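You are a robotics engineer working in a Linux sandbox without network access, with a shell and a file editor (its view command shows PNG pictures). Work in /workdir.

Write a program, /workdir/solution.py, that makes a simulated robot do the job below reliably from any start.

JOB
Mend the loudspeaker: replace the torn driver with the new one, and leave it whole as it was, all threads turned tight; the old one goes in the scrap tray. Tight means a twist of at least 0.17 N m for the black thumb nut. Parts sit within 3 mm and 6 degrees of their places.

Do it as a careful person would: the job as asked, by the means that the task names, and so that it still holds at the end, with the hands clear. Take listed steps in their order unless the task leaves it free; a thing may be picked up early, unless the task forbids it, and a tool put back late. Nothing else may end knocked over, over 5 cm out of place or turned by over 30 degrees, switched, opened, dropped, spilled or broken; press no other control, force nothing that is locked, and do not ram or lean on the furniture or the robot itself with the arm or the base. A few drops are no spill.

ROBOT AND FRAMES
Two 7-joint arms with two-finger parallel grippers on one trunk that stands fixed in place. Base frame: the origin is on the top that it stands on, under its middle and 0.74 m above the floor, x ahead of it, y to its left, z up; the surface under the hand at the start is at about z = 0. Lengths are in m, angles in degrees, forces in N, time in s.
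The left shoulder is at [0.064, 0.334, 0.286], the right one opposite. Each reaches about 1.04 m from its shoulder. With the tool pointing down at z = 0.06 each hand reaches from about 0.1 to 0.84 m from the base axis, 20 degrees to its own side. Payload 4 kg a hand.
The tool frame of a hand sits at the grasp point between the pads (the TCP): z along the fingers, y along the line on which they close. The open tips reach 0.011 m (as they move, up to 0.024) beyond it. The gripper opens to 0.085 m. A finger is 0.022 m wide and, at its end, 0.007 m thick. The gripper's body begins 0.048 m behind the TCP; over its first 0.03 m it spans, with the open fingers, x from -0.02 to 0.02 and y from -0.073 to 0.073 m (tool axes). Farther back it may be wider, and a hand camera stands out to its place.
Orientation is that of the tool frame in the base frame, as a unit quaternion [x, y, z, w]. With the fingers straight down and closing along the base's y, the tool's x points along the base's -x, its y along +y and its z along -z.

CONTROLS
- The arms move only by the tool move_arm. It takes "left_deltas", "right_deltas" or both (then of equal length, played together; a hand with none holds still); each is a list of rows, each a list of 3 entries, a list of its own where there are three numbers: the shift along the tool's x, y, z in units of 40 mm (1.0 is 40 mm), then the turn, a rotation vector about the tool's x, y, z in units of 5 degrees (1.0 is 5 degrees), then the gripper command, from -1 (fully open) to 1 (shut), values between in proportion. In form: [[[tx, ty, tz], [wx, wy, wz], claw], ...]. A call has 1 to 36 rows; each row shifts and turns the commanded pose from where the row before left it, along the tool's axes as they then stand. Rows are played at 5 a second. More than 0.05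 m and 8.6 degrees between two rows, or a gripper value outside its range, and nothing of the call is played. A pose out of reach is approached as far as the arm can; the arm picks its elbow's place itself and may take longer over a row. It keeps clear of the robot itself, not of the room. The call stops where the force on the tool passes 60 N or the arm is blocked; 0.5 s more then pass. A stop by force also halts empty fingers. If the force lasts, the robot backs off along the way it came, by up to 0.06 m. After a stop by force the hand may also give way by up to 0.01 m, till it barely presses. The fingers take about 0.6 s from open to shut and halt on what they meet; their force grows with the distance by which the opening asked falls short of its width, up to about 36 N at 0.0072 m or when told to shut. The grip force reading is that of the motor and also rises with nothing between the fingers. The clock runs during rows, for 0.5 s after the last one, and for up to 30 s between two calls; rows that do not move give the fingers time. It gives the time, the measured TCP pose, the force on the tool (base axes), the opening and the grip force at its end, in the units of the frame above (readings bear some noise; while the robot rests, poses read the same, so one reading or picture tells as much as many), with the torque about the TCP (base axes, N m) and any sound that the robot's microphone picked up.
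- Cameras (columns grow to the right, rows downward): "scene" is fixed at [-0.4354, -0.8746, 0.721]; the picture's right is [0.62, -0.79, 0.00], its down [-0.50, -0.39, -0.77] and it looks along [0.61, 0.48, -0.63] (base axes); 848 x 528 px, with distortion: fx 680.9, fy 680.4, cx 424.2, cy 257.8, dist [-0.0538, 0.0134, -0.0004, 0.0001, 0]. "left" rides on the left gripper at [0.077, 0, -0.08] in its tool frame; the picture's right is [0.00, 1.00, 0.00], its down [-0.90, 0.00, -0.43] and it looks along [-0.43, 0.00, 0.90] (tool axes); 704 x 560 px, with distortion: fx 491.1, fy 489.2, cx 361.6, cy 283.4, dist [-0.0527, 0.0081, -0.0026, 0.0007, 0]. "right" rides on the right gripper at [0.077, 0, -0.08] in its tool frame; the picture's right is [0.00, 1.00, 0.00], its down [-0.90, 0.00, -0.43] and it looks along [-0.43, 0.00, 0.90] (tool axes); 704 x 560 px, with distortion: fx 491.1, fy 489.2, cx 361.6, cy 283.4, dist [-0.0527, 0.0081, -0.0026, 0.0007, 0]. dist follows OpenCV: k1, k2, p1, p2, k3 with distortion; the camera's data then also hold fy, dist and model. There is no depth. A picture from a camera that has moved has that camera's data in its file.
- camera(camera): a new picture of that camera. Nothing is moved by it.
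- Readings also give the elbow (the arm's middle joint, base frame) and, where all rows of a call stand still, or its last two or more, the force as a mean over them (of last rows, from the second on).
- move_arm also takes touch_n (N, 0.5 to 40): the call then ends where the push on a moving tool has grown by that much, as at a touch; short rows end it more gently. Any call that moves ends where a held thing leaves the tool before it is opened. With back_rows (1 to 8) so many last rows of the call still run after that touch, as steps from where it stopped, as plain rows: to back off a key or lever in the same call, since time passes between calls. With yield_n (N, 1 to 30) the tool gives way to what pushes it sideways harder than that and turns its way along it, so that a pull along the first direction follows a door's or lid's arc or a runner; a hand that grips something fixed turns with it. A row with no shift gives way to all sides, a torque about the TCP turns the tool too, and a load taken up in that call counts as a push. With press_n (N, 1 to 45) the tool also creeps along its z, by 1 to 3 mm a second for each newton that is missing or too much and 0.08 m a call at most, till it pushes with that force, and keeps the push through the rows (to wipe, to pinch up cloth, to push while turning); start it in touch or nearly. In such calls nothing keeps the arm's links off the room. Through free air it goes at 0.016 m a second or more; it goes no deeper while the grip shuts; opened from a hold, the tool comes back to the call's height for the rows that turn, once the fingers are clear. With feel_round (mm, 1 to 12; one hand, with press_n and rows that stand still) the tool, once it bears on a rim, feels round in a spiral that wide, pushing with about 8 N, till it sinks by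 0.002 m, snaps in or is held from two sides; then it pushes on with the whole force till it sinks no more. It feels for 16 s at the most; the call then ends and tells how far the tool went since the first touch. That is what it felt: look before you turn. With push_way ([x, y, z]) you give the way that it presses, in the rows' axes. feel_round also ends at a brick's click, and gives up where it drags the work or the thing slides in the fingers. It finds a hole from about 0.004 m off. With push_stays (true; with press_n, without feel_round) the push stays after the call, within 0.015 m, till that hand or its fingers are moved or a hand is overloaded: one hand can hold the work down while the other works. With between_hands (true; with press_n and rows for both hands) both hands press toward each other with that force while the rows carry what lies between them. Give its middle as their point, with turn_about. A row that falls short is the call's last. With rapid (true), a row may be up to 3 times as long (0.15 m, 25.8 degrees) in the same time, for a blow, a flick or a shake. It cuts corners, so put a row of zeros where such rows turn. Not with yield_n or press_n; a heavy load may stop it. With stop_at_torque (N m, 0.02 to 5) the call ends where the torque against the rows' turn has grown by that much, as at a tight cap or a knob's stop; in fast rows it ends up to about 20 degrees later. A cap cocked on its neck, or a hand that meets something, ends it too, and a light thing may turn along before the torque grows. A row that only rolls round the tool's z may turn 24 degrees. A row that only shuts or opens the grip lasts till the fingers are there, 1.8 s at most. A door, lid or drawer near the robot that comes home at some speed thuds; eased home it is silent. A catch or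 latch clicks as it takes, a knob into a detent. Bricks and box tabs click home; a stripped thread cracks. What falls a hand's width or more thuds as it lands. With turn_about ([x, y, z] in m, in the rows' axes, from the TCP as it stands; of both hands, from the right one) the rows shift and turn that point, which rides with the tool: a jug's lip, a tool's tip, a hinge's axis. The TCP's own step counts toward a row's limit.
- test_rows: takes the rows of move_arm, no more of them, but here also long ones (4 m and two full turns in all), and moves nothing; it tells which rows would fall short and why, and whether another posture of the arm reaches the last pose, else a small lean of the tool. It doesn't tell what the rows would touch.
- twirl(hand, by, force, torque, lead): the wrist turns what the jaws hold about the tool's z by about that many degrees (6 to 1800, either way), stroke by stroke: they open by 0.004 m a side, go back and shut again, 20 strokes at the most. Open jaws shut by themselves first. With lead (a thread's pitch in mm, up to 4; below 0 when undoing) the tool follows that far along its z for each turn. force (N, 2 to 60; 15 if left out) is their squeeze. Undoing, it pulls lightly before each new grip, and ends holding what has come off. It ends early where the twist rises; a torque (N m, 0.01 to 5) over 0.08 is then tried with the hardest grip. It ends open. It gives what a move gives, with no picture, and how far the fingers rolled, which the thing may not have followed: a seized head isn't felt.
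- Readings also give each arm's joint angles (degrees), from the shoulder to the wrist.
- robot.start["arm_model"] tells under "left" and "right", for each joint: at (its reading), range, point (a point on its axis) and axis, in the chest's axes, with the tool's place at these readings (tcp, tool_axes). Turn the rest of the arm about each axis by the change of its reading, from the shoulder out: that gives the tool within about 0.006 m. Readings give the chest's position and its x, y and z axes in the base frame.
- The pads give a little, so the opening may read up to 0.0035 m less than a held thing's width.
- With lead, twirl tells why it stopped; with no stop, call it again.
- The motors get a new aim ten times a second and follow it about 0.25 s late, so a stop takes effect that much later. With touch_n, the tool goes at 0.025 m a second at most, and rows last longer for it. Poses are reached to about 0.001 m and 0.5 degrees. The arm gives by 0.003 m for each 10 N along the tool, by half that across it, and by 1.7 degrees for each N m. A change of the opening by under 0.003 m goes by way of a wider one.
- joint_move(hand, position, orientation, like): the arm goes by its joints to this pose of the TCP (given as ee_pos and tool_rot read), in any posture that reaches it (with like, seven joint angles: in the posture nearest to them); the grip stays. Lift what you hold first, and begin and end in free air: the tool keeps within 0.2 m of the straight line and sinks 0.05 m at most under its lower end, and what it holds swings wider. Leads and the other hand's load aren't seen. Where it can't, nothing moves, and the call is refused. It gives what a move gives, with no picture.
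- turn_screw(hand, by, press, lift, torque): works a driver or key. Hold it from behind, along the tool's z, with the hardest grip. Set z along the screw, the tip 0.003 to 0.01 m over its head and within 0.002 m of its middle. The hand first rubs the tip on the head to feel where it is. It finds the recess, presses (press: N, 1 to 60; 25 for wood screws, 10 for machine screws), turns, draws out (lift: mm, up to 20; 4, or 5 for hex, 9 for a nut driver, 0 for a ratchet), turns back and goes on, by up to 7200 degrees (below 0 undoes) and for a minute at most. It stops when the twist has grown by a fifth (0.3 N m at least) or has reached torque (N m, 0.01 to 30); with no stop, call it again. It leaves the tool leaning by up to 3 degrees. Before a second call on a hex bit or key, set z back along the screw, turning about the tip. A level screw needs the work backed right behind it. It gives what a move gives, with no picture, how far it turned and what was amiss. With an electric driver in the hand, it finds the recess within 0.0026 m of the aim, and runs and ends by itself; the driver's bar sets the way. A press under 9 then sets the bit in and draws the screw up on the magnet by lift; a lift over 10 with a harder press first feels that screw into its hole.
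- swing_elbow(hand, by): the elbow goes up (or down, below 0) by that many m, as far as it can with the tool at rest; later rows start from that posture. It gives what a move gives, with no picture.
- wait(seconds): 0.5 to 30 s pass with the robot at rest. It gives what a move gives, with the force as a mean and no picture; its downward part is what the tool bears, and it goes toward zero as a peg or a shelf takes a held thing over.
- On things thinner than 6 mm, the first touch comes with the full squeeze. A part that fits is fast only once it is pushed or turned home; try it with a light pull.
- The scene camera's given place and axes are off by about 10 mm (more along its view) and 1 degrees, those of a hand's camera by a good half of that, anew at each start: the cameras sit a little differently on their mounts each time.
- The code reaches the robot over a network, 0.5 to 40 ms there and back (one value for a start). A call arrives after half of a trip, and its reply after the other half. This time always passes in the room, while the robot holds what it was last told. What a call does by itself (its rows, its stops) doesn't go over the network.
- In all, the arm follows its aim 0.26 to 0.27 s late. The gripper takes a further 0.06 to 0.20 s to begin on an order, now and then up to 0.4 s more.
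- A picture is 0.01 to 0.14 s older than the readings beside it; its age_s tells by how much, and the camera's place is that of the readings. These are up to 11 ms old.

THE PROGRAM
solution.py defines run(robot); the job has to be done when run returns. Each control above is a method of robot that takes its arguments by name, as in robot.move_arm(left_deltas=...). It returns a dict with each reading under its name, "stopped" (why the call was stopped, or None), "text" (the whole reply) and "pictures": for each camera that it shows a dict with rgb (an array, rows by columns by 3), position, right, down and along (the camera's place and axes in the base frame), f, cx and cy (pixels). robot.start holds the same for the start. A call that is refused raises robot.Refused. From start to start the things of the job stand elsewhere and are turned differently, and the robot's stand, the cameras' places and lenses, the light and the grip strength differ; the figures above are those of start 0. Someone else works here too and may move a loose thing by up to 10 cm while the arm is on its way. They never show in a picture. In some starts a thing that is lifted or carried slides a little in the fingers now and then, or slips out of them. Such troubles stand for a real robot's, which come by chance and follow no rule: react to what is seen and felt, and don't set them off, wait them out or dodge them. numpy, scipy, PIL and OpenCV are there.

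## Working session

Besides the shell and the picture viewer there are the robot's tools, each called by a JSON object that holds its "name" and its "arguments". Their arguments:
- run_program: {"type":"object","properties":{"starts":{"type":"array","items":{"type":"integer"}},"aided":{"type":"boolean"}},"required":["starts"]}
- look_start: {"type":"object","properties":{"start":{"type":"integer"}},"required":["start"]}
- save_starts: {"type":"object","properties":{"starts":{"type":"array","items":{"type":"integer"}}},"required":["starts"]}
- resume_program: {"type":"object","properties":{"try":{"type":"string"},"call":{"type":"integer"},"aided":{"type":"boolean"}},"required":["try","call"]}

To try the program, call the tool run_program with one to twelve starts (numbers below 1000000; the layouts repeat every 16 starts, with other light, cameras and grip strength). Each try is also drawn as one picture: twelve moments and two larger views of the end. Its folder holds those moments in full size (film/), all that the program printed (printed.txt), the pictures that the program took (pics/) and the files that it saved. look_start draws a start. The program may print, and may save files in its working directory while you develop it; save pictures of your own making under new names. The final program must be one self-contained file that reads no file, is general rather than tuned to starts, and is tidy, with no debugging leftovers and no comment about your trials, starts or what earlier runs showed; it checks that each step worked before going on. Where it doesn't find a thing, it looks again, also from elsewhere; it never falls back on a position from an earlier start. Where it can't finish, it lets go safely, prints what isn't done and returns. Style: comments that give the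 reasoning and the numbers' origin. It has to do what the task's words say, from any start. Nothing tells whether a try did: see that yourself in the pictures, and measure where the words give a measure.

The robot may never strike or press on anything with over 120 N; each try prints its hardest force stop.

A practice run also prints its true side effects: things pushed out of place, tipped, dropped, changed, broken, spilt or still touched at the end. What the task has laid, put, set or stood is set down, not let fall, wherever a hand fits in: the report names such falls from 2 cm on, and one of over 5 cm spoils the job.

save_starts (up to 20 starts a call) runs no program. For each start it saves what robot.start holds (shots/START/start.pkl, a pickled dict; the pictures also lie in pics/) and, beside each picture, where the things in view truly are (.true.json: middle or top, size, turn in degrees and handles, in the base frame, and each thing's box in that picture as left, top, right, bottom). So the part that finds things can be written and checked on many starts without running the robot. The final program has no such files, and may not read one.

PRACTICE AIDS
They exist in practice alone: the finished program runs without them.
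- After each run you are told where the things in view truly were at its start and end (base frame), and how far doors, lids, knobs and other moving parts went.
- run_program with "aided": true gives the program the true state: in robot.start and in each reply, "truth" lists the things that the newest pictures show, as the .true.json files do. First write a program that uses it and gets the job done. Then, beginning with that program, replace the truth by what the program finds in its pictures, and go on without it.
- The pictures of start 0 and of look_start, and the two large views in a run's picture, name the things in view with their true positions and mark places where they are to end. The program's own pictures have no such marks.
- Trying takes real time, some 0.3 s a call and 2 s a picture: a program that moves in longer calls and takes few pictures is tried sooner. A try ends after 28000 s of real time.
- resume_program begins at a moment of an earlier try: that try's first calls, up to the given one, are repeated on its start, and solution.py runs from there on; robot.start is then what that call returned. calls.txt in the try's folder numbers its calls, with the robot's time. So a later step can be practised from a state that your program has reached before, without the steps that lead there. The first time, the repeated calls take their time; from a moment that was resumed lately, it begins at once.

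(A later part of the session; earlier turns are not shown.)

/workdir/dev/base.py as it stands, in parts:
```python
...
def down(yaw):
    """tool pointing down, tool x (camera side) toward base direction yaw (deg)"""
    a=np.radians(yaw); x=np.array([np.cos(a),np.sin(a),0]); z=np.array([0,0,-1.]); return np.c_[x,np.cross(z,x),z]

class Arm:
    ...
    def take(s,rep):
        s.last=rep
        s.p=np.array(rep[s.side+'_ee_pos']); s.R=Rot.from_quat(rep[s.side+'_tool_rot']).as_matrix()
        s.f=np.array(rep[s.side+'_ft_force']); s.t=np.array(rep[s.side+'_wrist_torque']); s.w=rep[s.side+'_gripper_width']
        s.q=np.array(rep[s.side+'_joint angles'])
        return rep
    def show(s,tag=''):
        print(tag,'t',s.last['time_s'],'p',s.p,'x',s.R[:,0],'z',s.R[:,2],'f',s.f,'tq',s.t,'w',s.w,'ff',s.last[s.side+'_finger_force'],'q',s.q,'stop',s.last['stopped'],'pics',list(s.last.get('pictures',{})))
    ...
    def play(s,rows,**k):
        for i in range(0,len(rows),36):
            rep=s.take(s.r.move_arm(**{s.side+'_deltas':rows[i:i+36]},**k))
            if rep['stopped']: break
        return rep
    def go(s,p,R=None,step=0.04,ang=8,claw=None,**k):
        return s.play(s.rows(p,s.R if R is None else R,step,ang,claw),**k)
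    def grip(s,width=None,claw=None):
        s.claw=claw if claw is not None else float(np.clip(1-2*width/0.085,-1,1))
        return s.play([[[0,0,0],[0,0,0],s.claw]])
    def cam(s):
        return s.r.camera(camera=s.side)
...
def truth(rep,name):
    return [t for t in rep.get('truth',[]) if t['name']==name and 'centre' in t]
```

```bash
cd /workdir; ls -R runs/002_start14; head -c 4500 runs/002_start14/printed.txt; cat runs/002_start14/calls.txt | cut -c1-200 | head -8
```

```text
runs/002_start14:
calls.txt
film
film.png
pics
printed.txt
solution.py

runs/002_start14/film:
00_0s.png
01_0s.png
02_5s.png
03_5s.png
04_5s.png
05_12s.png
06_12s.png
07_17s.png
08_17s.png
09_17s.png
10_20s.png
11_20s.png

runs/002_start14/pics:
000_left.json
000_left.png
000_right.json
000_right.png
000_scene.json
000_scene.png
003_right.json
003_right.png
007_right.json
007_right.png
009_right.json
009_right.png
011_right.json
011_right.png
015_right.json
015_right.png
018_right.json
018_right.png
022_right.json
022_right.png
[{'name': 'loudspeaker cabinet', 'centre': [0.251, -0.267, 0.051], 'size': [0.13, 0.144, 0.102], 'yaw': 0.0, 'tilt': 0, 'foot_top_z': [0.0, 0.102]}, {'name': 'new driver', 'centre': [0.308, -0.566, 0.019], 'size': [0.05, 0.05, 0.037], 'yaw': 108.0, 'tilt': 0, 'foot_top_z': [0.0, 0.037]}, {'name': 'round grille', 'centre': [0.251, -0.251, 0.097], 'size': [0.097, 0.092, 0.024], 'yaw': 0.0, 'tilt': 0, 'foot_top_z': [0.085, 0.109]}, {'name': 'black thumb nut', 'centre': [0.251, -0.216, 0.104], 'size': [0.025, 0.025, 0.03], 'yaw': 0.0, 'tilt': 0, 'foot_top_z': [0.089, 0.119]}, {'name': 'black thumb nut', 'centre': [0.289, -0.282, 0.104], 'size': [0.025, 0.025, 0.03], 'yaw': 0.0, 'tilt': 0, 'foot_top_z': [0.089, 0.119]}, {'name': 'black thumb nut', 'centre': [0.213, -0.282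, 0.104], 'size': [0.025, 0.025, 0.03], 'yaw': 0.0, 'tilt': 0, 'foot_top_z': [0.089, 0.119]}, {'name': 'scrap tray', 'top': [0.39, -0.419, 0.004], 'size': [0.13, 0.1], 'yaw': -57.0}, {'name': 'loudspeaker leaflet', 'centre': [0.499, -0.113, 0.133], 'size': [0.42, 0.193, 0.265], 'yaw': -60.0, 'tilt': 0, 'foot_top_z': [0.0, 0.265]}, {'name': 'scrap tray', 'centre': [0.39, -0.419, 0.013], 'size': [0.14, 0.11, 0.025], 'yaw': -57.0, 'tilt': 0, 'foot_top_z': [0.0, 0.025]}]
['Refused', 'start']
start t 0.0 p [ 0.3776 -0.5005  0.3755] x [-1.  0.  0.] z [ 0.  0. -1.] f [ 0.  -0.9  0. ] tq [-0.01 -0.01  0.03] w 0.0851 ff 0.1 q [   1.8    6.4   34.9   88.1   -3.7   86.7 -146.9] stop None pics ['scene', 'right', 'left']
1 t 2.1 p [ 0.3303 -0.3486  0.379 ] x [-1.  0. -0.] z [ 0.    -0.002 -1.   ] f [ 0.4 -0.6 -0.8] tq [-0.02  0.02  0.04] w 0.0851 ff 0.0 q [  -7.7   -5.8   -3.2   98.7   -0.2   87.1 -175.4] stop None pics []
time_s: 2.1
left_ee_pos: [0.4533, -0.078, 0.3091]
left_tool_rot: [0.0, 1.0, 0.0, 0.0]
left_ft_force: [-0.6, 0.8, 0.3]
left_wrist_torque: [-0.02, 0.0, 0.0]
left_gripper_width: 0.0851
left_finger_force: 0.0
left_joint angles: [36.0, 38.7, -22.9, 53.2, 14.1, 90.3, 125.8]
left_elbow: [0.2774, 0.1813, 0.6149]
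right_ee_pos: [0.3303, -0.3486, 0.379]
right_tool_rot: [0.0, 1.0, -0.001, 0.0]
right_ft_force: [0.4, -0.6, -0.8]
right_wrist_torque: [-0.02, 0.02, 0.04]
right_gripper_width: 0.0851
right_finger_force: 0.0
right_joint angles: [-7.7, -5.8, -3.2, 98.7, -0.2, 87.1, -175.4]
right_elbow: [0.0179, -0.332, 0.7031]
right joints allow a turn about the tool's z of: [0.0, -350.0]
chest position: [0.0001, 0.0001, 0.2858]
chest axes: [[1.0, 0.0, 0.0], [0.0, 1.0, 0.0], [0.0, 0.0, 1.0]]
{'stopped': None, 'time_s': 2.1, 'left_ee_pos': [0.4533, -0.078, 0.3091], 'left_tool_rot': [0.0, 1.0, 0.0, 0.0], 'left_ft_force': [-0.6, 0.8, 0.3], 'left_wrist_torque': [-0.02, 0.0, 0.0], 'left_gripper_width': 0.0851, 'left_finger_force': 0.0, 'left_joint angles': [36.0, 38.7, -22.9, 53.2, 14.1, 90.3, 125.8], 'left_elbow': [0.2774, 0.1813, 0.6149], 'right_ee_pos': [0.3303, -0.3486, 0.379], 'right_tool_rot': [0.0, 1.0, -0.001, 0.0], 'right_ft_force': [0.4, -0.6, -0.8], 'right_wrist_torque': [-0.02, 0.02, 0.04], 'right_gripper_width': 0.0851, 'right_finger_force': 0.0, 'right_joint angles': [-7.7, -5.8, -3.2, 98.7, -0.2, 87.1, -175.4], 'right_elbow': [0.0179, -0.332, 0.7031], "right joints allow a turn about the tool's z of": [0.0, -350.0], 'chest position': [0.0001, 0.0001, 0.2858], 'chest axes': [[1.0, 0.0, 0.0], [0.0, 1.0, 0.0], [0.0, 0.0, 1.0]], 'truth': [{'name': 'loudspeaker cabinet', 'centre': [0.251, -0.267, 0.051], 'size': [0.13, 0.144, 0.102], 'yaw': 0.0, 'tilt': 0, 'foot_top_z': [0.0, 0.102]}, {'name': 'new driver', 'centre': [0.308, -0.566, 0.019], 'size': [0.05, 0.05, 0.037], 'yaw': 108.0, 'tilt': 0, 'foot_top_z': [0.0, 0.037]}, {'name': 'round grille', 'centre': [0.251, -0.251, 0.097], 'size': [0.097, 0.092, 0.024], 'yaw': 0.0, 'tilt': 0, 'foot_top_z': [0.085, 0.109]}, {'name': 'black thumb nut',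 'centre': [0.251, -0.216, 0.104], 'size': [0.025, 0.025, 0.03], 'yaw': 0.0, 'tilt': 0, 'foot_top_z': [0.089, 0.119]}, {'name': 'black thumb nut', 'centre': [0.289, -0.282, 0.104], 'size': [0.025, 0.025, 0.03], 'yaw': 0.0, 'tilt': 0, 'foot_top_z': [0.089, 0.119]}, {'name': 'black thumb nut', 'centre': [0.213, -0.282, 0.104], 'size': [0.025, 0.025, 0.03], 'yaw': 0.0, 'tilt': 0, 'foot_top_z': [0.089, 0.119]}, {'name': 'scrap tray', 'top': [0.39, -0.419, 0.004], 'size': [0.13, 0.1], 'yaw': -57.0}, {'name': 'loudspeaker leaflet', 'centre': [0.499, -0.113, 0.133], 'size': [0.42, 0.193, 0.265], 'yaw': -60.0, 'tilt': 0, 'foot_top_z': [0.0, 0.265]}, {'name': 'scrap tray', 'centre': [0.391 2.1 s move_arm
2 3.6 s move_arm
3 3.7 s camera
4 5.5 s move_arm
5 6.6 s move_arm
6 6.6 s camera
7 7.8 s move_arm
8 7.8 s camera
```

View /workdir/runs/002_start14/pics/003_right.png

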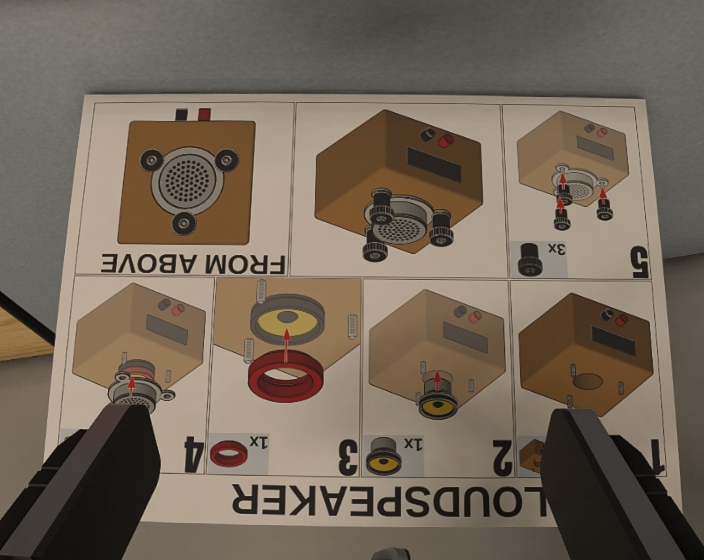

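```bash
cd /workdir; cat > dev/mont.py <<'EOF'
import sys,cv2,numpy as np
# mont.py out cols scale files...
out,cols,sc=sys.argv[1],int(sys.argv[2]),float(sys.argv[3])
ims=[]
for f in sys.argv[4:]:
    crop=None
    if ':' in f: f,c=f.split(':'); crop=list(map(int,c.split(',')))
    i=cv2.imread(f)
    if crop: i=i[crop[1]:crop[3],crop[0]:crop[2]]
    i=cv2.resize(i,None,fx=sc,fy=sc,interpolation=cv2.INTER_CUBIC if sc>1 else cv2.INTER_AREA)
    cv2.putText(i,f.split('/')[-1][:-4],(4,14),0,0.45,(0,255,255),1); ims.append(i)
h=max(i.shape[0] for i in ims);w=max(i.shape[1] for i in ims)
rows=(len(ims)+cols-1)//cols
M=np.zeros((rows*h,cols*w,3),np.uint8)
for k,i in enumerate(ims): M[k//cols*h:k//cols*h+i.shape[0],k%cols*w:k%cols*w+i.shape[1]]=i
cv2.imwrite(out,M)
EOF
cd runs/002_start14/pics; python3 /workdir/dev/mont.py /workdir/pics/a.png 3 0.9 007_right.png 009_right.png 011_right.png 015_right.png 018_right.png 022_right.png
```

```text
(no output)
```

View /workdir/pics/a.png

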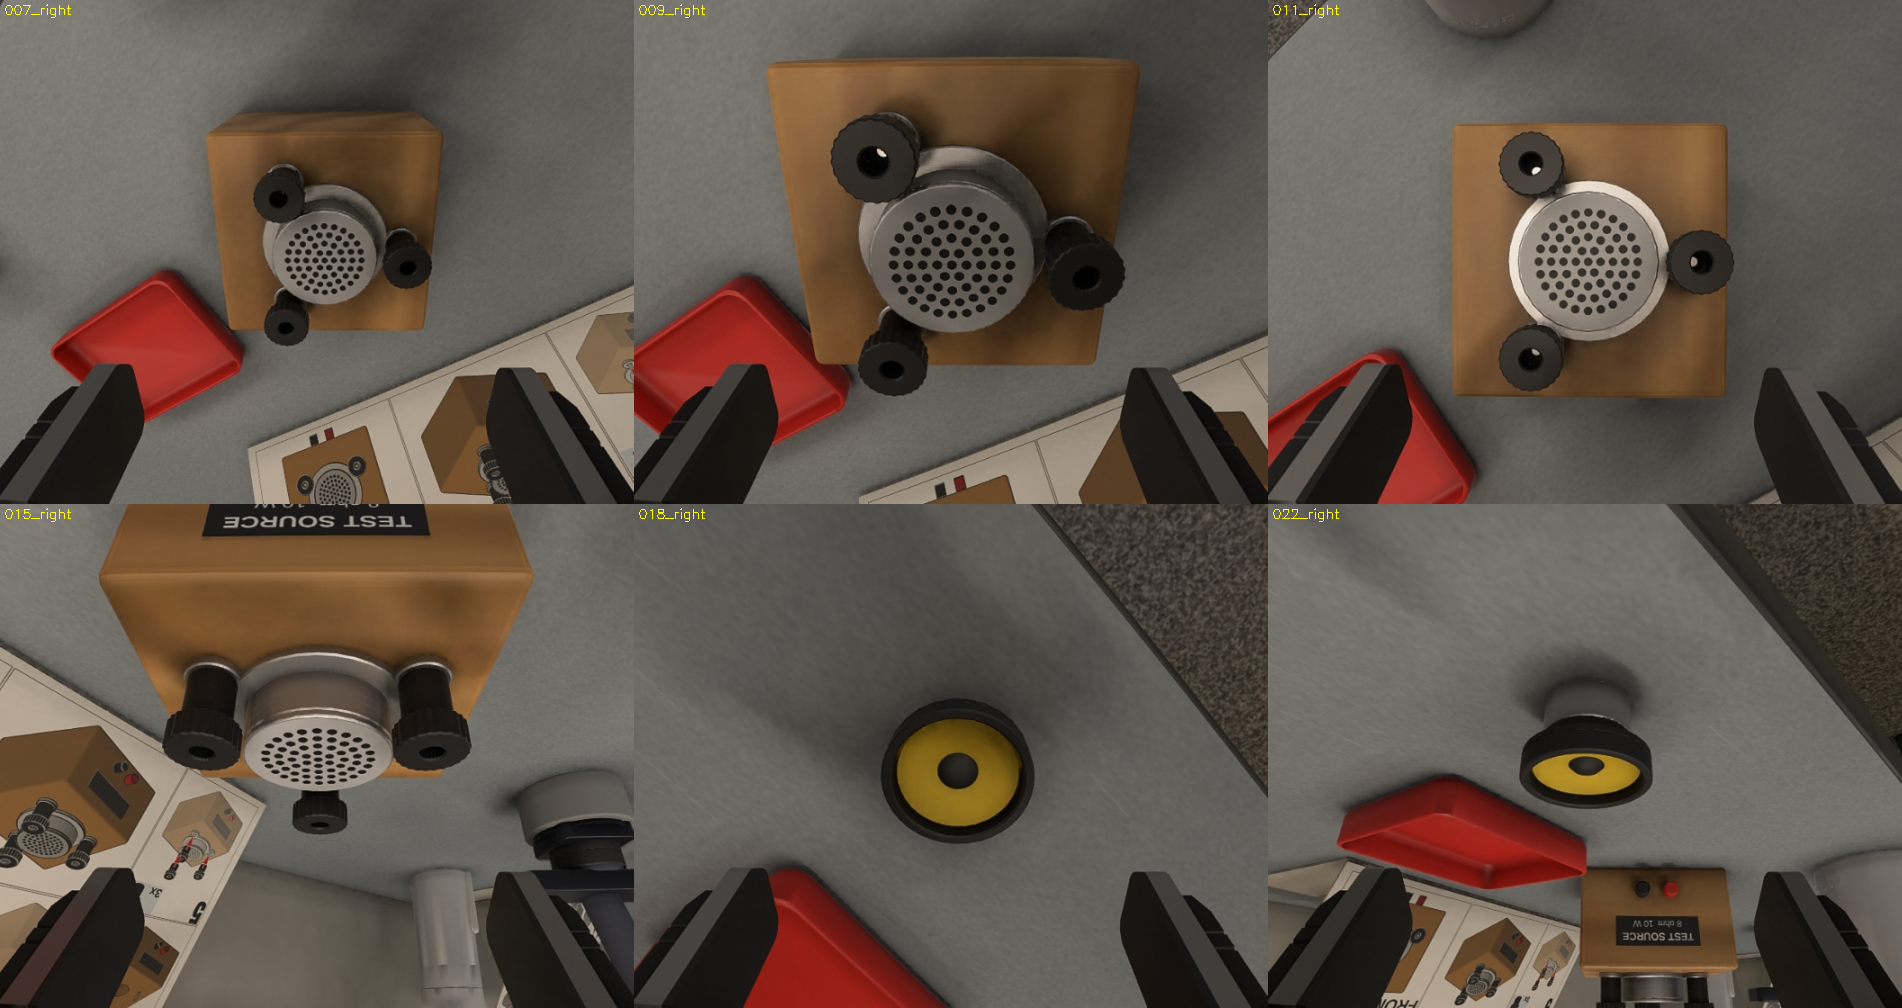

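```bash
cd /workdir; python3 -c "
import cv2,numpy as np
i=cv2.imread('runs/002_start14/pics/003_right.png')[::-1,::-1]
a=cv2.resize(i[70:290,40:640],None,fx=3,fy=3,interpolation=cv2.INTER_CUBIC)
b=cv2.imread('runs/002_start14/pics/015_right.png')[::-1,::-1][180:420,150:550]
c=cv2.imread('runs/002_start14/pics/022_right.png')[::-1,::-1][170:410,250:450]
d=cv2.resize(np.hstack([b,c]),None,fx=3,fy=3,interpolation=cv2.INTER_CUBIC)
d=(255*(d/255.)**0.6).astype(np.uint8)
cv2.imwrite('pics/a.png',np.vstack([a,d]))
"
```

```text
(no output)
```

View /workdir/pics/a.png

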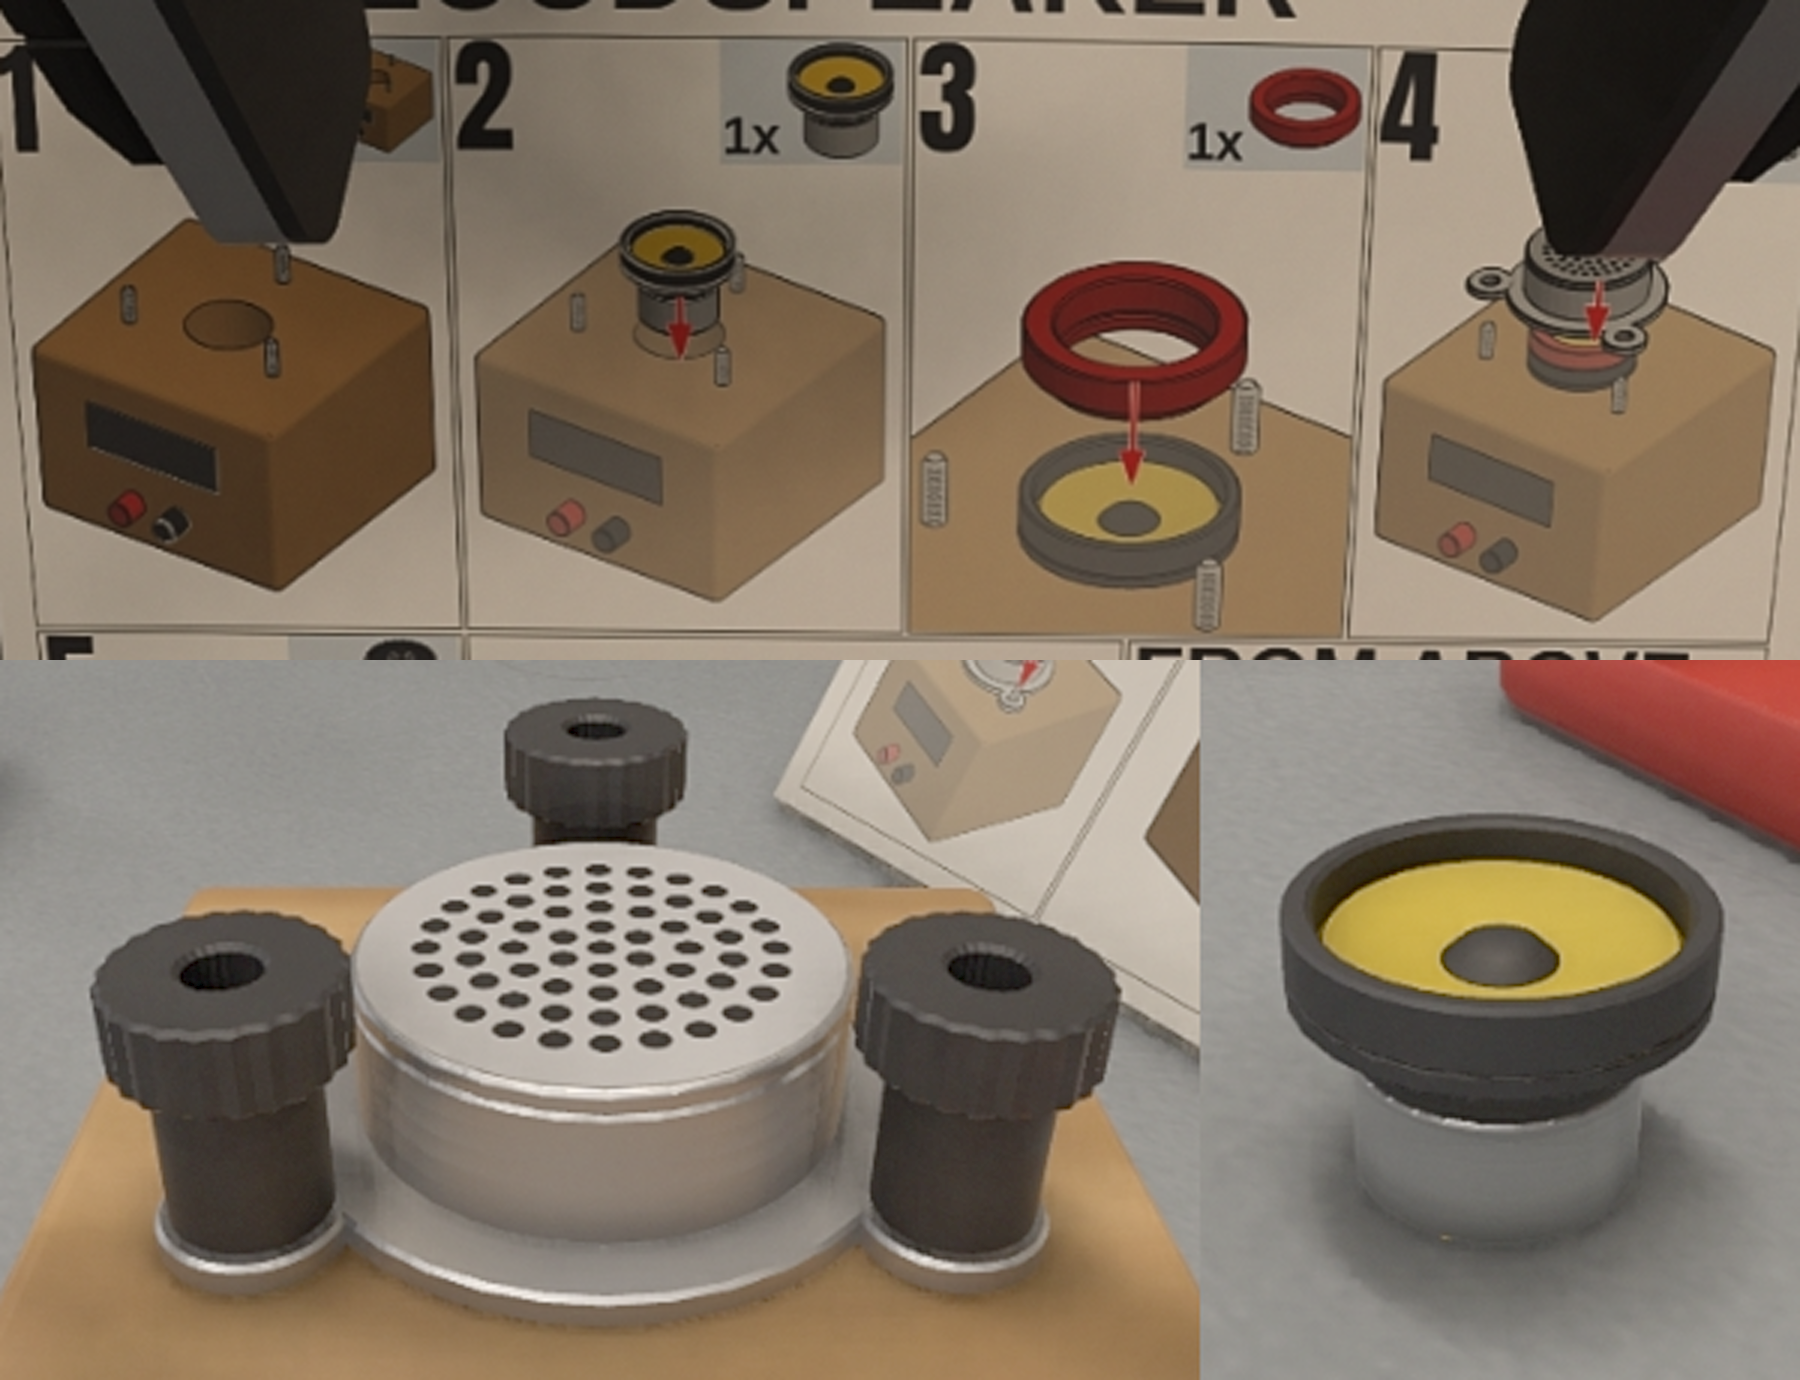

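```bash
cd /workdir; cat > dev/kin0.py <<'EOF'
import pickle,json,re,numpy as np
from scipy.spatial.transform import Rotation as Rot
np.set_printoptions(precision=4, suppress=True, linewidth=160)
def fk(m,q):
    R=np.eye(3);t=np.zeros(3);pts=[];axs=[]
    for a,p,d in zip(np.array(m['axis']),np.array(m['point']),np.radians(np.array(q)-m['at'])):
        pts.append(R@p+t+[0,0,0.2858]);axs.append(R@a)
        r=Rot.from_rotvec(a/np.linalg.norm(a)*d).as_matrix()
        t=t+R@(p-r@p);R=R@r
    return R@np.array(m['tcp'])+t+[0,0,0.2858],R@np.array(m['tool_axes']).T,np.array(pts),np.array(axs)
if __name__=='__main__':
  s=pickle.load(open('shots/14/start.pkl','rb'))
  m=s['arm_model']['right']
  for l in open('runs/002_start14/printed.txt'):
    g=re.search(r' p \[(.*?)\] x \[(.*?)\] z \[(.*?)\].* q \[(.*?)\]',l)
    if g:
        p,x,z,q=[np.array(v.split(),float) for v in g.groups()]
        P,R,_,_=fk(m,q); print((P-p)*1000,R[:,0]-x,R[:,2]-z)
  for side in ('left','right'):
    m=s['arm_model'][side]
    P,R,pts,ax=fk(m,np.zeros(7)); print(P,R,pts,ax,sep='\n')
    for q4 in (2,140,145):
        P,R,pts,ax=fk(m,[0,0,0,q4,0,0,0]); print(q4,np.linalg.norm(pts[5]-pts[1]))
  for i in range(16):
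    t=json.load(open(f'shots/{i}/pics/000_scene.true.json'))['things']
    n=[np.array(x['centre'][:2]) for x in t if x['name']=='black thumb nut']
    o=[('nut',k) for k in n]+[('C',np.mean(n,0))]+[(x['name'][-6:],np.array(x['centre'][:2])) for x in t if x['name'] in('new driver','scrap tray') and 'centre' in x]
    print(i,' '.join(f"{a}: L{np.linalg.norm(p-[.06,.33]):.3f} R{np.linalg.norm(p-[.06,-.33]):.3f} |" for a,p in o))
EOF
python3 dev/kin0.py
```

```text
[-0.5519 -0.0824 -0.203 ] [0.     0.0008 0.0003] [-0.0003  0.0009  0.    ]
[-0.0701  0.254  -0.0893] [ 0.     -0.0013  0.0002] [-0.0002 -0.0001  0.    ]
[0.0765 0.3465 0.0646] [ 0.0006 -0.0013  0.0003] [-0.0005  0.0002 -0.0002]
[-0.1109 -0.2661  0.06  ] [0.     0.0015 0.0018] [-0.0018 -0.0001  0.    ]
[-0.0292 -0.0647 -0.1959] [ 0.     -0.0007 -0.0014] [ 0.0014 -0.0005  0.    ]
[0.1359 0.2729 0.1039] [ 0.      0.0011 -0.0009] [ 0.0009 -0.0003  0.    ]
[-0.4783  0.5777 -0.1407] [ 0.0007 -0.0009  0.0014] [-0.0014  0.002   0.0007]
[-0.3364 -0.0327 -0.2211] [0.0002 0.     0.0001] [-0.0003 -0.0001  0.    ]
[ 0.2428 -0.295  -0.0284] [-0.0005  0.0001 -0.0001] [-0.0001  0.0002  0.0001]
[ 0.4132 -0.1531  0.013 ] [0.002  0.     0.0002] [ 0.0016 -0.0002  0.    ]
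[0.2447 0.1809 0.0452] [ 0.0007  0.     -0.0006] [0.0012 0.0006 0.    ]
[0.2351 0.2625 0.1558] [0.0005 0.     0.0006] [ 0.0004 -0.0006  0.    ]
[-0.1735 -0.3164  0.1861] [-0.0001 -0.0003  0.0004] [ 0.0003 -0.0004 -0.0003]
[0.0602 0.3286 1.3304]
[[-1.      0.0002 -0.    ]
 [-0.0002 -1.     -0.    ]
 [-0.     -0.      1.    ]]
[[0.06   0.33   0.1575]
 [0.0601 0.3354 0.2858]
 [0.06   0.3418 0.4962]
 [0.0601 0.3354 0.7066]
 [0.0601 0.329  0.915 ]
 [0.0601 0.3289 1.0209]
 [0.0601 0.3286 1.1883]]
[[ 0.      0.     -1.    ]
 [-0.0001  0.9999  0.    ]
 [ 0.      0.      1.    ]
 [-0.      1.     -0.    ]
 [ 0.0001  0.0001  1.    ]
 [-0.0002  1.     -0.0001]
 [-0.     -0.      1.    ]]
2 0.7350146532281013
140 0.27065461521680356
145 0.24332546672516125
[ 0.0599 -0.3287  1.3303]
[[-1.      0.0002 -0.0001]
 [-0.0002 -1.     -0.0001]
 [-0.0001 -0.0001  1.    ]]
[[ 0.06   -0.33    0.1575]
 [ 0.06   -0.3354  0.2858]
 [ 0.06   -0.3418  0.4962]
 [ 0.06   -0.3354  0.7065]
 [ 0.06   -0.3291  0.9149]
 [ 0.06   -0.3288  1.0208]
 [ 0.0599 -0.3287  1.1882]]
[[ 0.      0.      1.    ]
 [-0.0001  1.      0.    ]
 [-0.     -0.     -1.    ]
 [-0.0001  1.     -0.    ]
 [ 0.     -0.0001 -1.    ]
 [-0.0002  1.     -0.    ]
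 [ 0.0001  0.0001 -1.    ]]
2 0.7349331600193216
140 0.27069863144704015
145 0.2433733213021512
0 nut: L0.881 R0.221 | nut: L0.920 R0.263 | nut: L0.844 R0.189 | C: L0.881 R0.222 | driver: L0.717 R0.109 | p tray: L0.901 R0.263 |
1 nut: L0.556 R0.191 | nut: L0.570 R0.122 | nut: L0.498 R0.191 | C: L0.541 R0.165 | driver: L0.940 R0.341 | p tray: L0.918 R0.407 |
2 nut: L0.583 R0.215 | nut: L0.622 R0.143 | nut: L0.547 R0.168 | C: L0.583 R0.172 | driver: L0.802 R0.170 | p tray: L0.852 R0.376 |
3 nut: L0.628 R0.207 | nut: L0.633 R0.131 | nut: L0.563 R0.180 | C: L0.607 R0.170 | driver: L0.837 R0.255 | p tray: L0.821 R0.357 |
4 nut: L0.631 R0.218 | nut: L0.618 R0.143 | nut: L0.559 R0.205 | C: L0.602 R0.186 | driver: L0.778 R0.167 | p tray: L0.797 R0.330 |
5 nut: L0.173 R0.498 | nut: L0.189 R0.532 | nut: L0.242 R0.456 | C: L0.199 R0.494 | driver: L0.224 R0.442 | p tray: L0.184 R0.764 |
6 nut: L0.611 R0.205 | nut: L0.672 R0.161 | nut: L0.603 R0.132 | C: L0.628 R0.163 | driver: L0.849 R0.242 | p tray: L0.781 R0.326 |
7 nut: L0.697 R0.213 | nut: L0.749 R0.187 | nut: L0.677 R0.137 | C: L0.707 R0.176 | driver: L0.940 R0.364 | p tray: L0.875 R0.412 |
8 nut: L0.655 R0.285 | nut: L0.729 R0.297 | nut: L0.685 R0.223 | C: L0.689 R0.267 | driver: L0.716 R0.112 | p tray: L0.875 R0.412 |
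9 nut: L0.622 R0.226 | nut: L0.678 R0.182 | nut: L0.608 R0.153 | C: L0.635 R0.184 | driver: L0.870 R0.275 | p tray: L0.824 R0.344 |
10 nut: L0.603 R0.227 | nut: L0.603 R0.152 | nut: L0.536 R0.211 | C: L0.580 R0.194 | driver: L0.861 R0.272 | p tray: L0.875 R0.412 |
11 nut: L0.538 R0.122 | nut: L0.462 R0.198 | nut: L0.513 R0.171 | C: L0.503 R0.161 | driver: L0.309 R0.386 |
12 nut: L0.584 R0.243 | nut: L0.650 R0.202 | nut: L0.586 R0.168 | C: L0.606 R0.202 | p tray: L0.781 R0.326 |
13 nut: L0.597 R0.236 | nut: L0.672 R0.259 | nut: L0.652 R0.183 | C: L0.640 R0.224 | driver: L0.820 R0.219 | p tray: L0.875 R0.412 |
14 nut: L0.578 R0.222 | nut: L0.653 R0.234 | nut: L0.631 R0.160 | C: L0.620 R0.203 | driver: L0.930 R0.342 | p tray: L0.818 R0.342 |
15 nut: L0.629 R0.237 | nut: L0.634 R0.161 | nut: L0.565 R0.205 | C: L0.609 R0.199 | driver: L1.026 R0.446 | p tray: L0.825 R0.390 |
```

```bash
cd /workdir; cat > dev/e2.py <<'EOF'
def short(rep):
    print('   TEXT:',' | '.join(l for l in rep['text'].split('\n') if not l.startswith(('left_','right_','chest','time_s'))), '|| keys', [k for k in rep if not k.startswith(('left_','right_','chest','time_s'))])
def run(robot):
    a=Arm(robot,'left'); b=Arm(robot,'right')
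    Z=[[0,0,0],[0,0,0],-1]
    a.go([0.33,-0.15,0.33],down(90)); a.show('1')
    a.go([0.251,-0.216,0.25],down(0)); a.show('1')
    a.play([Z]); a.show('z'); a.play([Z]*3); a.show('z'); a.take(robot.wait(seconds=1)); a.show('w')
    a.go([0.251,-0.216,0.25],down(0)); a.show('again')
    a.play([Z]); a.show('z')
    a.go([0.251,-0.216,0.25],down(0)); a.show('again')
    # tip length: touch the grille top
    for w in (0.0,0.025,0.04):
        a.grip(w); a.show('grip')
        a.go([0.251,-0.26,0.142],down(0)); a.go([0.251,-0.26,0.142],down(0)); a.show('above')
        a.go([0.251,-0.26,0.125],down(0),step=0.001,touch_n=3); a.show('touch'); short(a.last)
        a.play([[[0,0,0],[0,0,0],a.claw]]*2); a.show('z')
        a.go([0.251,-0.26,0.16],down(0))
    a.grip(0.04)
    a.go([0.251,-0.216,0.16],down(0)); a.go([0.251,-0.216,0.16],down(0)); a.show('above'); a.cam()
    a.go([0.251,-0.216,0.1355],down(0),step=0.005,touch_n=4); a.show('down'); a.cam(); b.r.camera(camera='scene')
    a.take(robot.twirl(hand='left',by=-360,force=30,lead=-1.0)); a.show('twirl'); short(a.last); r=a.cam(); print(truth(r,'black thumb nut'))
    a.take(robot.twirl(hand='left',by=-720,force=30,lead=-1.0)); a.show('twirl'); short(a.last); r=a.cam(); print(truth(r,'black thumb nut'))
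    a.take(robot.twirl(hand='left',by=-720,force=30,lead=-1.0)); a.show('twirl'); short(a.last); r=a.cam(); print(truth(r,'black thumb nut'))
EOF
cat dev/base.py dev/e2.py > solution.py
```

```text
(no output)
```

{"name": "run_program", "arguments": {"starts": [14], "aided": true}}

```text
start 14: the program ran to its end; ended at 102 s after 51 calls; force stops 0; side effects: none; picture: runs/003_start14/film.png
truly, at the start (base frame, m): loudspeaker cabinet middle [0.251, -0.267, 0.051], turned 0.0 degrees; new driver middle [0.308, -0.566, 0.019], turned 108.0 degrees; round grille middle [0.251, -0.251, 0.097], turned 0.0 degrees; black thumb nut middle [0.251, -0.216, 0.104], turned 0.0 degrees; black thumb nut middle [0.289, -0.282, 0.104], turned 0.0 degrees; black thumb nut middle [0.213, -0.282, 0.104], turned 0.0 degrees; scrap tray top [0.39, -0.419, 0.004], turned -57.0 degrees; loudspeaker leaflet middle [0.499, -0.113, 0.133], turned -60.0 degrees; scrap tray middle [0.39, -0.419, 0.013], turned -57.0 degrees
truly, at the end (base frame, m): loudspeaker cabinet middle [0.251, -0.267, 0.051], turned 0.0 degrees; new driver middle [0.308, -0.566, 0.019], turned 108.0 degrees; round grille middle [0.251, -0.251, 0.097], turned 0.0 degrees; black thumb nut middle [0.251, -0.216, 0.104], turned 0.0 degrees; black thumb nut middle [0.289, -0.282, 0.104], turned 0.0 degrees; black thumb nut middle [0.213, -0.282, 0.104], turned 0.0 degrees; scrap tray top [0.39, -0.419, 0.004], turned -57.0 degrees; loudspeaker leaflet middle [0.499, -0.113, 0.133], turned -60.0 degrees; scrap tray middle [0.39, -0.419, 0.013], turned -57.0 degrees
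582 -0.0525 -0.9969] f [-0.2 -0.5 -0.4] tq [ 0.04  0.02 -0.02] w 0.0 ff 30.8 q [  34.5   85.2 -117.9   92.8   88.3  117.3  175. ] stop the jaws are shut, and hold nothing pics []
   TEXT: fingers rolled: 0.0 | strokes: 0 | stopped: the jaws are shut, and hold nothing || keys ['stopped', 'text', 'fingers rolled', 'strokes', 'truth', 'pictures']
[{'name': 'black thumb nut', 'centre': [0.251, -0.216, 0.104], 'size': [0.025, 0.025, 0.03], 'yaw': 0.0, 'tilt': 0, 'foot_top_z': [0.089, 0.119]}, {'name': 'black thumb nut', 'centre': [0.289, -0.282, 0.104], 'size': [0.025, 0.025, 0.03], 'yaw': 0.0, 'tilt': 0, 'foot_top_z': [0.089, 0.119]}, {'name': 'black thumb nut', 'centre': [0.213, -0.282, 0.104], 'size': [0.025, 0.025, 0.03], 'yaw': 0.0, 'tilt': 0, 'foot_top_z': [0.089, 0.119]}]
twirl t 100.1 p [ 0.2532 -0.1214  0.1687] x [ 0.5423  0.8401 -0.0126] z [ 0.0582 -0.0525 -0.9969] f [0.5 0.  0.7] tq [-0.01 -0.01 -0.03] w 0.0 ff 30.4 q [  34.5   85.2 -117.9   92.8   88.3  117.3  175. ] stop the jaws are shut, and hold nothing pics []
   TEXT: fingers rolled: 0.0 | strokes: 0 | stopped: the jaws are shut, and hold nothing || keys ['stopped', 'text', 'fingers rolled', 'strokes', 'truth', 'pictures']
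[{'name': 'black thumb nut', 'centre': [0.251, -0.216, 0.104], 'size': [0.025, 0.025, 0.03], 'yaw': 0.0, 'tilt': 0, 'foot_top_z': [0.089, 0.119]}, {'name': 'black thumb nut', 'centre': [0.289, -0.282, 0.104], 'size': [0.025, 0.025, 0.03], 'yaw': 0.0, 'tilt': 0, 'foot_top_z': [0.089, 0.119]}, {'name': 'black thumb nut', 'centre': [0.213, -0.282, 0.104], 'size': [0.025, 0.025, 0.03], 'yaw': 0.0, 'tilt': 0, 'foot_top_z': [0.089, 0.119]}]
twirl t 102.2 p [ 0.2532 -0.1214  0.1687] x [ 0.5423  0.8401 -0.0126] z [ 0.0582 -0.0525 -0.9969] f [0.3 0.3 0.3] tq [0.02 0.01 0.02] w 0.0 ff 30.3 q [  34.5   85.2 -117.9   92.8   88.3  117.3  175. ] stop the jaws are shut, and hold nothing pics []
   TEXT: fingers rolled: 0.0 | strokes: 0 | stopped: the jaws are shut, and hold nothing || keys ['stopped', 'text', 'fingers rolled', 'strokes', 'truth', 'pictures']
[{'name': 'black thumb nut', 'centre': [0.251, -0.216, 0.104], 'size': [0.025, 0.025, 0.03], 'yaw': 0.0, 'tilt': 0, 'foot_top_z': [0.089, 0.119]}, {'name': 'black thumb nut', 'centre': [0.289, -0.282, 0.104], 'size': [0.025, 0.025, 0.03], 'yaw': 0.0, 'tilt': 0, 'foot_top_z': [0.089, 0.119]}, {'name': 'black thumb nut', 'centre': [0.213, -0.282, 0.104], 'size': [0.025, 0.025, 0.03], 'yaw': 0.0, 'tilt': 0, 'foot_top_z': [0.089, 0.119]}]
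```

```bash
cd /workdir; cat $(ls -d runs/* | tail -1)/printed.txt
```

```text
1 t 3.3 p [ 0.3306 -0.1495  0.3293] x [ 0.0028  1.     -0.0014] z [ 0.0014 -0.0014 -1.    ] f [ 0.2  0.5 -1. ] tq [-0.02  0.03 -0.02] w 0.0851 ff 0.1 q [ 34.8  58.1 -95.6  53.6  66.1 112.3 175.3] stop None pics []
1 t 4.2 p [ 0.3259 -0.152   0.3259] x [ 0.0622  0.9981 -0.0028] z [-0.0001 -0.0028 -1.    ] f [ 0.5 -0.2 -0.1] tq [-0.03 -0.03 -0.02] w 0.0851 ff 0.1 q [  36.3   62.7 -105.6   54.3   74.8  117.5  175.4] stop None pics []
z t 5.0 p [ 0.326  -0.1519  0.3259] x [ 0.0608  0.9981 -0.0014] z [ 0.0014 -0.0015 -1.    ] f [ 0.  -0.2  0.6] tq [-0.02  0.    0.04] w 0.0851 ff 0.1 q [  36.3   62.6 -105.6   54.3   74.8  117.5  175.4] stop None pics []
z t 6.1 p [ 0.326  -0.1519  0.3259] x [ 0.0622  0.9981 -0.0014] z [ 0.0014 -0.0015 -1.    ] f [1.1 0.2 0.9] tq [ 0.   -0.02  0.01] w 0.0851 ff 0.1 q [  36.3   62.6 -105.6   54.3   74.8  117.5  175.4] stop None pics []
w t 7.7 p [ 0.326  -0.1518  0.3259] x [ 0.0608  0.9981 -0.0014] z [ 0.0014 -0.0015 -1.    ] f [-1.   0.1  0.7] tq [0.01 0.   0.04] w 0.0851 ff 0.1 q [  36.3   62.6 -105.6   54.3   74.8  117.5  175.4] stop None pics []
again t 8.4 p [ 0.3242 -0.1519  0.324 ] x [ 0.0749  0.9971 -0.0098] z [ 0.001  -0.0099 -0.9999] f [-0.5  0.2 -0.3] tq [-0.03  0.04  0.02] w 0.0851 ff 0.1 q [  35.8   62.8 -105.8   55.5   74.6  116.9  175.4] stop None pics []
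z t 9.2 p [ 0.3242 -0.1519  0.324 ] x [ 0.0749  0.9972 -0.0042] z [ 0.0013 -0.0043 -1.    ] f [-0.5 -0.5  0.5] tq [-0.01 -0.01  0.02] w 0.0851 ff 0.0 q [  36.    62.8 -105.7   55.2   74.6  117.   175.5] stop None pics []
again t 9.9 p [ 0.3218 -0.1519  0.3227] x [ 0.0862  0.9963 -0.0055] z [ 0.0026 -0.0058 -1.    ] f [-1.2 -0.7 -1.1] tq [ 0.01 -0.02 -0.02] w 0.0851 ff 0.1 q [  36.2   63.4 -107.    55.9   75.5  117.5  175.4] stop None pics []
grip t 11.4 p [ 0.3222 -0.1517  0.3228] x [ 0.0862  0.9963 -0.0055] z [ 0.0026 -0.0058 -1.    ] f [-0.6 -0.6 -0.7] tq [ 0.01 -0.02  0.02] w 0.0001 ff 30.8 q [  36.1   63.4 -107.    55.9   75.5  117.5  175.4] stop None pics []
above t 13.0 p [ 0.3183 -0.153   0.3173] x [ 0.1158  0.9932 -0.0125] z [ 0.0035 -0.013  -0.9999] f [0.  0.4 0.2] tq [ 0.02  0.   -0.03] w 0.0001 ff 30.5 q [  36.1   64.5 -108.5   57.6   76.6  117.5  175.4] stop None pics []
touch t 54.4 p [ 0.264  -0.1478  0.198 ] x [ 0.4762  0.8775 -0.0566] z [ 0.0498 -0.0912 -0.9946] f [-0.4  0.2 -0.4] tq [-0.03  0.    0.  ] w 0.0001 ff 30.6 q [  35.9   82.9 -119.8   86.4   90.   117.3  175.5] stop None pics []
   TEXT: left joints allow a turn about the tool's z of: [0.0, -350.0] || keys ['stopped', 'text', "left joints allow a turn about the tool's z of", 'truth', 'pictures']
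z t 55.4 p [ 0.2639 -0.1479  0.198 ] x [ 0.4762  0.8775 -0.0566] z [ 0.0498 -0.0912 -0.9946] f [-0.4 -0.3 -0.5] tq [0.01 0.   0.01] w 0.0001 ff 31.0 q [  35.9   82.9 -119.8   86.4   90.   117.3  175.5] stop None pics []
grip t 57.3 p [ 0.2639 -0.1479  0.198 ] x [ 0.4762  0.8775 -0.0566] z [ 0.0498 -0.0912 -0.9946] f [0.3 0.5 0.6] tq [-0.02  0.   -0.02] w 0.0249 ff 0.1 q [  35.9   82.9 -119.8   86.4   90.   117.3  175.5] stop None pics []
above t 58.8 p [ 0.2639 -0.1479  0.198 ] x [ 0.4762  0.8775 -0.0566] z [ 0.0498 -0.0912 -0.9946] f [ 0.3 -0.3  0.2] tq [ 0.01 -0.02 -0.02] w 0.0249 ff 0.0 q [  35.9   82.9 -119.8   86.4   90.   117.3  175.5] stop None pics []
touch t 74.3 p [ 0.257  -0.1312  0.1778] x [ 0.5137  0.8574 -0.0298] z [ 0.0472 -0.0629 -0.9969] f [-0.4 -0.1  0.7] tq [0.02 0.   0.03] w 0.0249 ff 0.0 q [  34.8   84.3 -118.3   90.1   88.4  116.8  175.2] stop None pics []
   TEXT: left joints allow a turn about the tool's z of: [0.0, -360.0] || keys ['stopped', 'text', "left joints allow a turn about the tool's z of", 'truth', 'pictures']
z t 75.4 p [ 0.257  -0.1312  0.1779] x [ 0.5137  0.8574 -0.0298] z [ 0.0472 -0.0629 -0.9969] f [ 0.2  0.2 -0.2] tq [-0.02  0.01  0.01] w 0.0249 ff 0.1 q [  34.8   84.3 -118.3   90.1   88.4  116.8  175.2] stop None pics []
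grip t 77.1 p [ 0.2569 -0.1313  0.1778] x [ 0.5137  0.8574 -0.0298] z [ 0.0472 -0.0629 -0.9969] f [ 0.3  0.3 -0.2] tq [-0.03  0.01 -0.01] w 0.04 ff 0.1 q [  34.8   84.3 -118.3   90.1   88.4  116.8  175.2] stop None pics []
above t 78.6 p [ 0.2569 -0.1313  0.1779] x [ 0.5137  0.8574 -0.0298] z [ 0.0472 -0.0629 -0.9969] f [ 0.1 -0.5 -0.3] tq [-0.03 -0.02 -0.03] w 0.04 ff 0.1 q [  34.8   84.3 -118.3   90.1   88.4  116.8  175.2] stop None pics []
touch t 90.8 p [ 0.2536 -0.122   0.1689] x [ 0.5423  0.8401 -0.0126] z [ 0.0582 -0.0525 -0.9969] f [ 0.1  0.3 -0.5] tq [-0.01  0.03 -0.01] w 0.04 ff 0.1 q [  34.6   85.2 -117.9   92.6   88.4  117.4  175.1] stop None pics []
   TEXT: left joints allow a turn about the tool's z of: [0.0, -360.0] || keys ['stopped', 'text', "left joints allow a turn about the tool's z of", 'truth', 'pictures']
z t 91.8 p [ 0.2536 -0.1219  0.1689] x [ 0.5423  0.8401 -0.0126] z [ 0.0582 -0.0525 -0.9969] f [-0.7 -0.4  0.2] tq [ 0.03 -0.03  0.  ] w 0.04 ff 0.0 q [  34.6   85.2 -117.9   92.6   88.4  117.4  175.1] stop None pics []
above t 94.8 p [ 0.2536 -0.1219  0.1689] x [ 0.5423  0.8401 -0.0126] z [ 0.0582 -0.0525 -0.9969] f [ 0.5 -0.2 -0.2] tq [0.01 0.02 0.  ] w 0.04 ff 0.0 q [  34.6   85.2 -117.9   92.6   88.4  117.4  175.1] stop None pics []
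down t 95.6 p [ 0.2531 -0.1211  0.1688] x [ 0.5431  0.8396 -0.0125] z [ 0.0581 -0.0525 -0.9969] f [-0.6  0.4 -0.8] tq [-0.02 -0.02 -0.02] w 0.04 ff 0.0 q [  34.5   85.2 -117.9   92.8   88.3  117.4  175. ] stop None pics []
twirl t 98.0 p [ 0.2532 -0.1214  0.1687] x [ 0.5423  0.8401 -0.0126] z [ 0.0582 -0.0525 -0.9969] f [-0.2 -0.5 -0.4] tq [ 0.04  0.02 -0.02] w 0.0 ff 30.8 q [  34.5   85.2 -117.9   92.8   88.3  117.3  175. ] stop the jaws are shut, and hold nothing pics []
   TEXT: fingers rolled: 0.0 | strokes: 0 | stopped: the jaws are shut, and hold nothing || keys ['stopped', 'text', 'fingers rolled', 'strokes', 'truth', 'pictures']
[{'name': 'black thumb nut', 'centre': [0.251, -0.216, 0.104], 'size': [0.025, 0.025, 0.03], 'yaw': 0.0, 'tilt': 0, 'foot_top_z': [0.089, 0.119]}, {'name': 'black thumb nut', 'centre': [0.289, -0.282, 0.104], 'size': [0.025, 0.025, 0.03], 'yaw': 0.0, 'tilt': 0, 'foot_top_z': [0.089, 0.119]}, {'name': 'black thumb nut', 'centre': [0.213, -0.282, 0.104], 'size': [0.025, 0.025, 0.03], 'yaw': 0.0, 'tilt': 0, 'foot_top_z': [0.089, 0.119]}]
twirl t 100.1 p [ 0.2532 -0.1214  0.1687] x [ 0.5423  0.8401 -0.0126] z [ 0.0582 -0.0525 -0.9969] f [0.5 0.  0.7] tq [-0.01 -0.01 -0.03] w 0.0 ff 30.4 q [  34.5   85.2 -117.9   92.8   88.3  117.3  175. ] stop the jaws are shut, and hold nothing pics []
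   TEXT: fingers rolled: 0.0 | strokes: 0 | stopped: the jaws are shut, and hold nothing || keys ['stopped', 'text', 'fingers rolled', 'strokes', 'truth', 'pictures']
[{'name': 'black thumb nut', 'centre': [0.251, -0.216, 0.104], 'size': [0.025, 0.025, 0.03], 'yaw': 0.0, 'tilt': 0, 'foot_top_z': [0.089, 0.119]}, {'name': 'black thumb nut', 'centre': [0.289, -0.282, 0.104], 'size': [0.025, 0.025, 0.03], 'yaw': 0.0, 'tilt': 0, 'foot_top_z': [0.089, 0.119]}, {'name': 'black thumb nut', 'centre': [0.213, -0.282, 0.104], 'size': [0.025, 0.025, 0.03], 'yaw': 0.0, 'tilt': 0, 'foot_top_z': [0.089, 0.119]}]
twirl t 102.2 p [ 0.2532 -0.1214  0.1687] x [ 0.5423  0.8401 -0.0126] z [ 0.0582 -0.0525 -0.9969] f [0.3 0.3 0.3] tq [0.02 0.01 0.02] w 0.0 ff 30.3 q [  34.5   85.2 -117.9   92.8   88.3  117.3  175. ] stop the jaws are shut, and hold nothing pics []
   TEXT: fingers rolled: 0.0 | strokes: 0 | stopped: the jaws are shut, and hold nothing || keys ['stopped', 'text', 'fingers rolled', 'strokes', 'truth', 'pictures']
[{'name': 'black thumb nut', 'centre': [0.251, -0.216, 0.104], 'size': [0.025, 0.025, 0.03], 'yaw': 0.0, 'tilt': 0, 'foot_top_z': [0.089, 0.119]}, {'name': 'black thumb nut', 'centre': [0.289, -0.282, 0.104], 'size': [0.025, 0.025, 0.03], 'yaw': 0.0, 'tilt': 0, 'foot_top_z': [0.089, 0.119]}, {'name': 'black thumb nut', 'centre': [0.213, -0.282, 0.104], 'size': [0.025, 0.025, 0.03], 'yaw': 0.0, 'tilt': 0, 'foot_top_z': [0.089, 0.119]}]
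```

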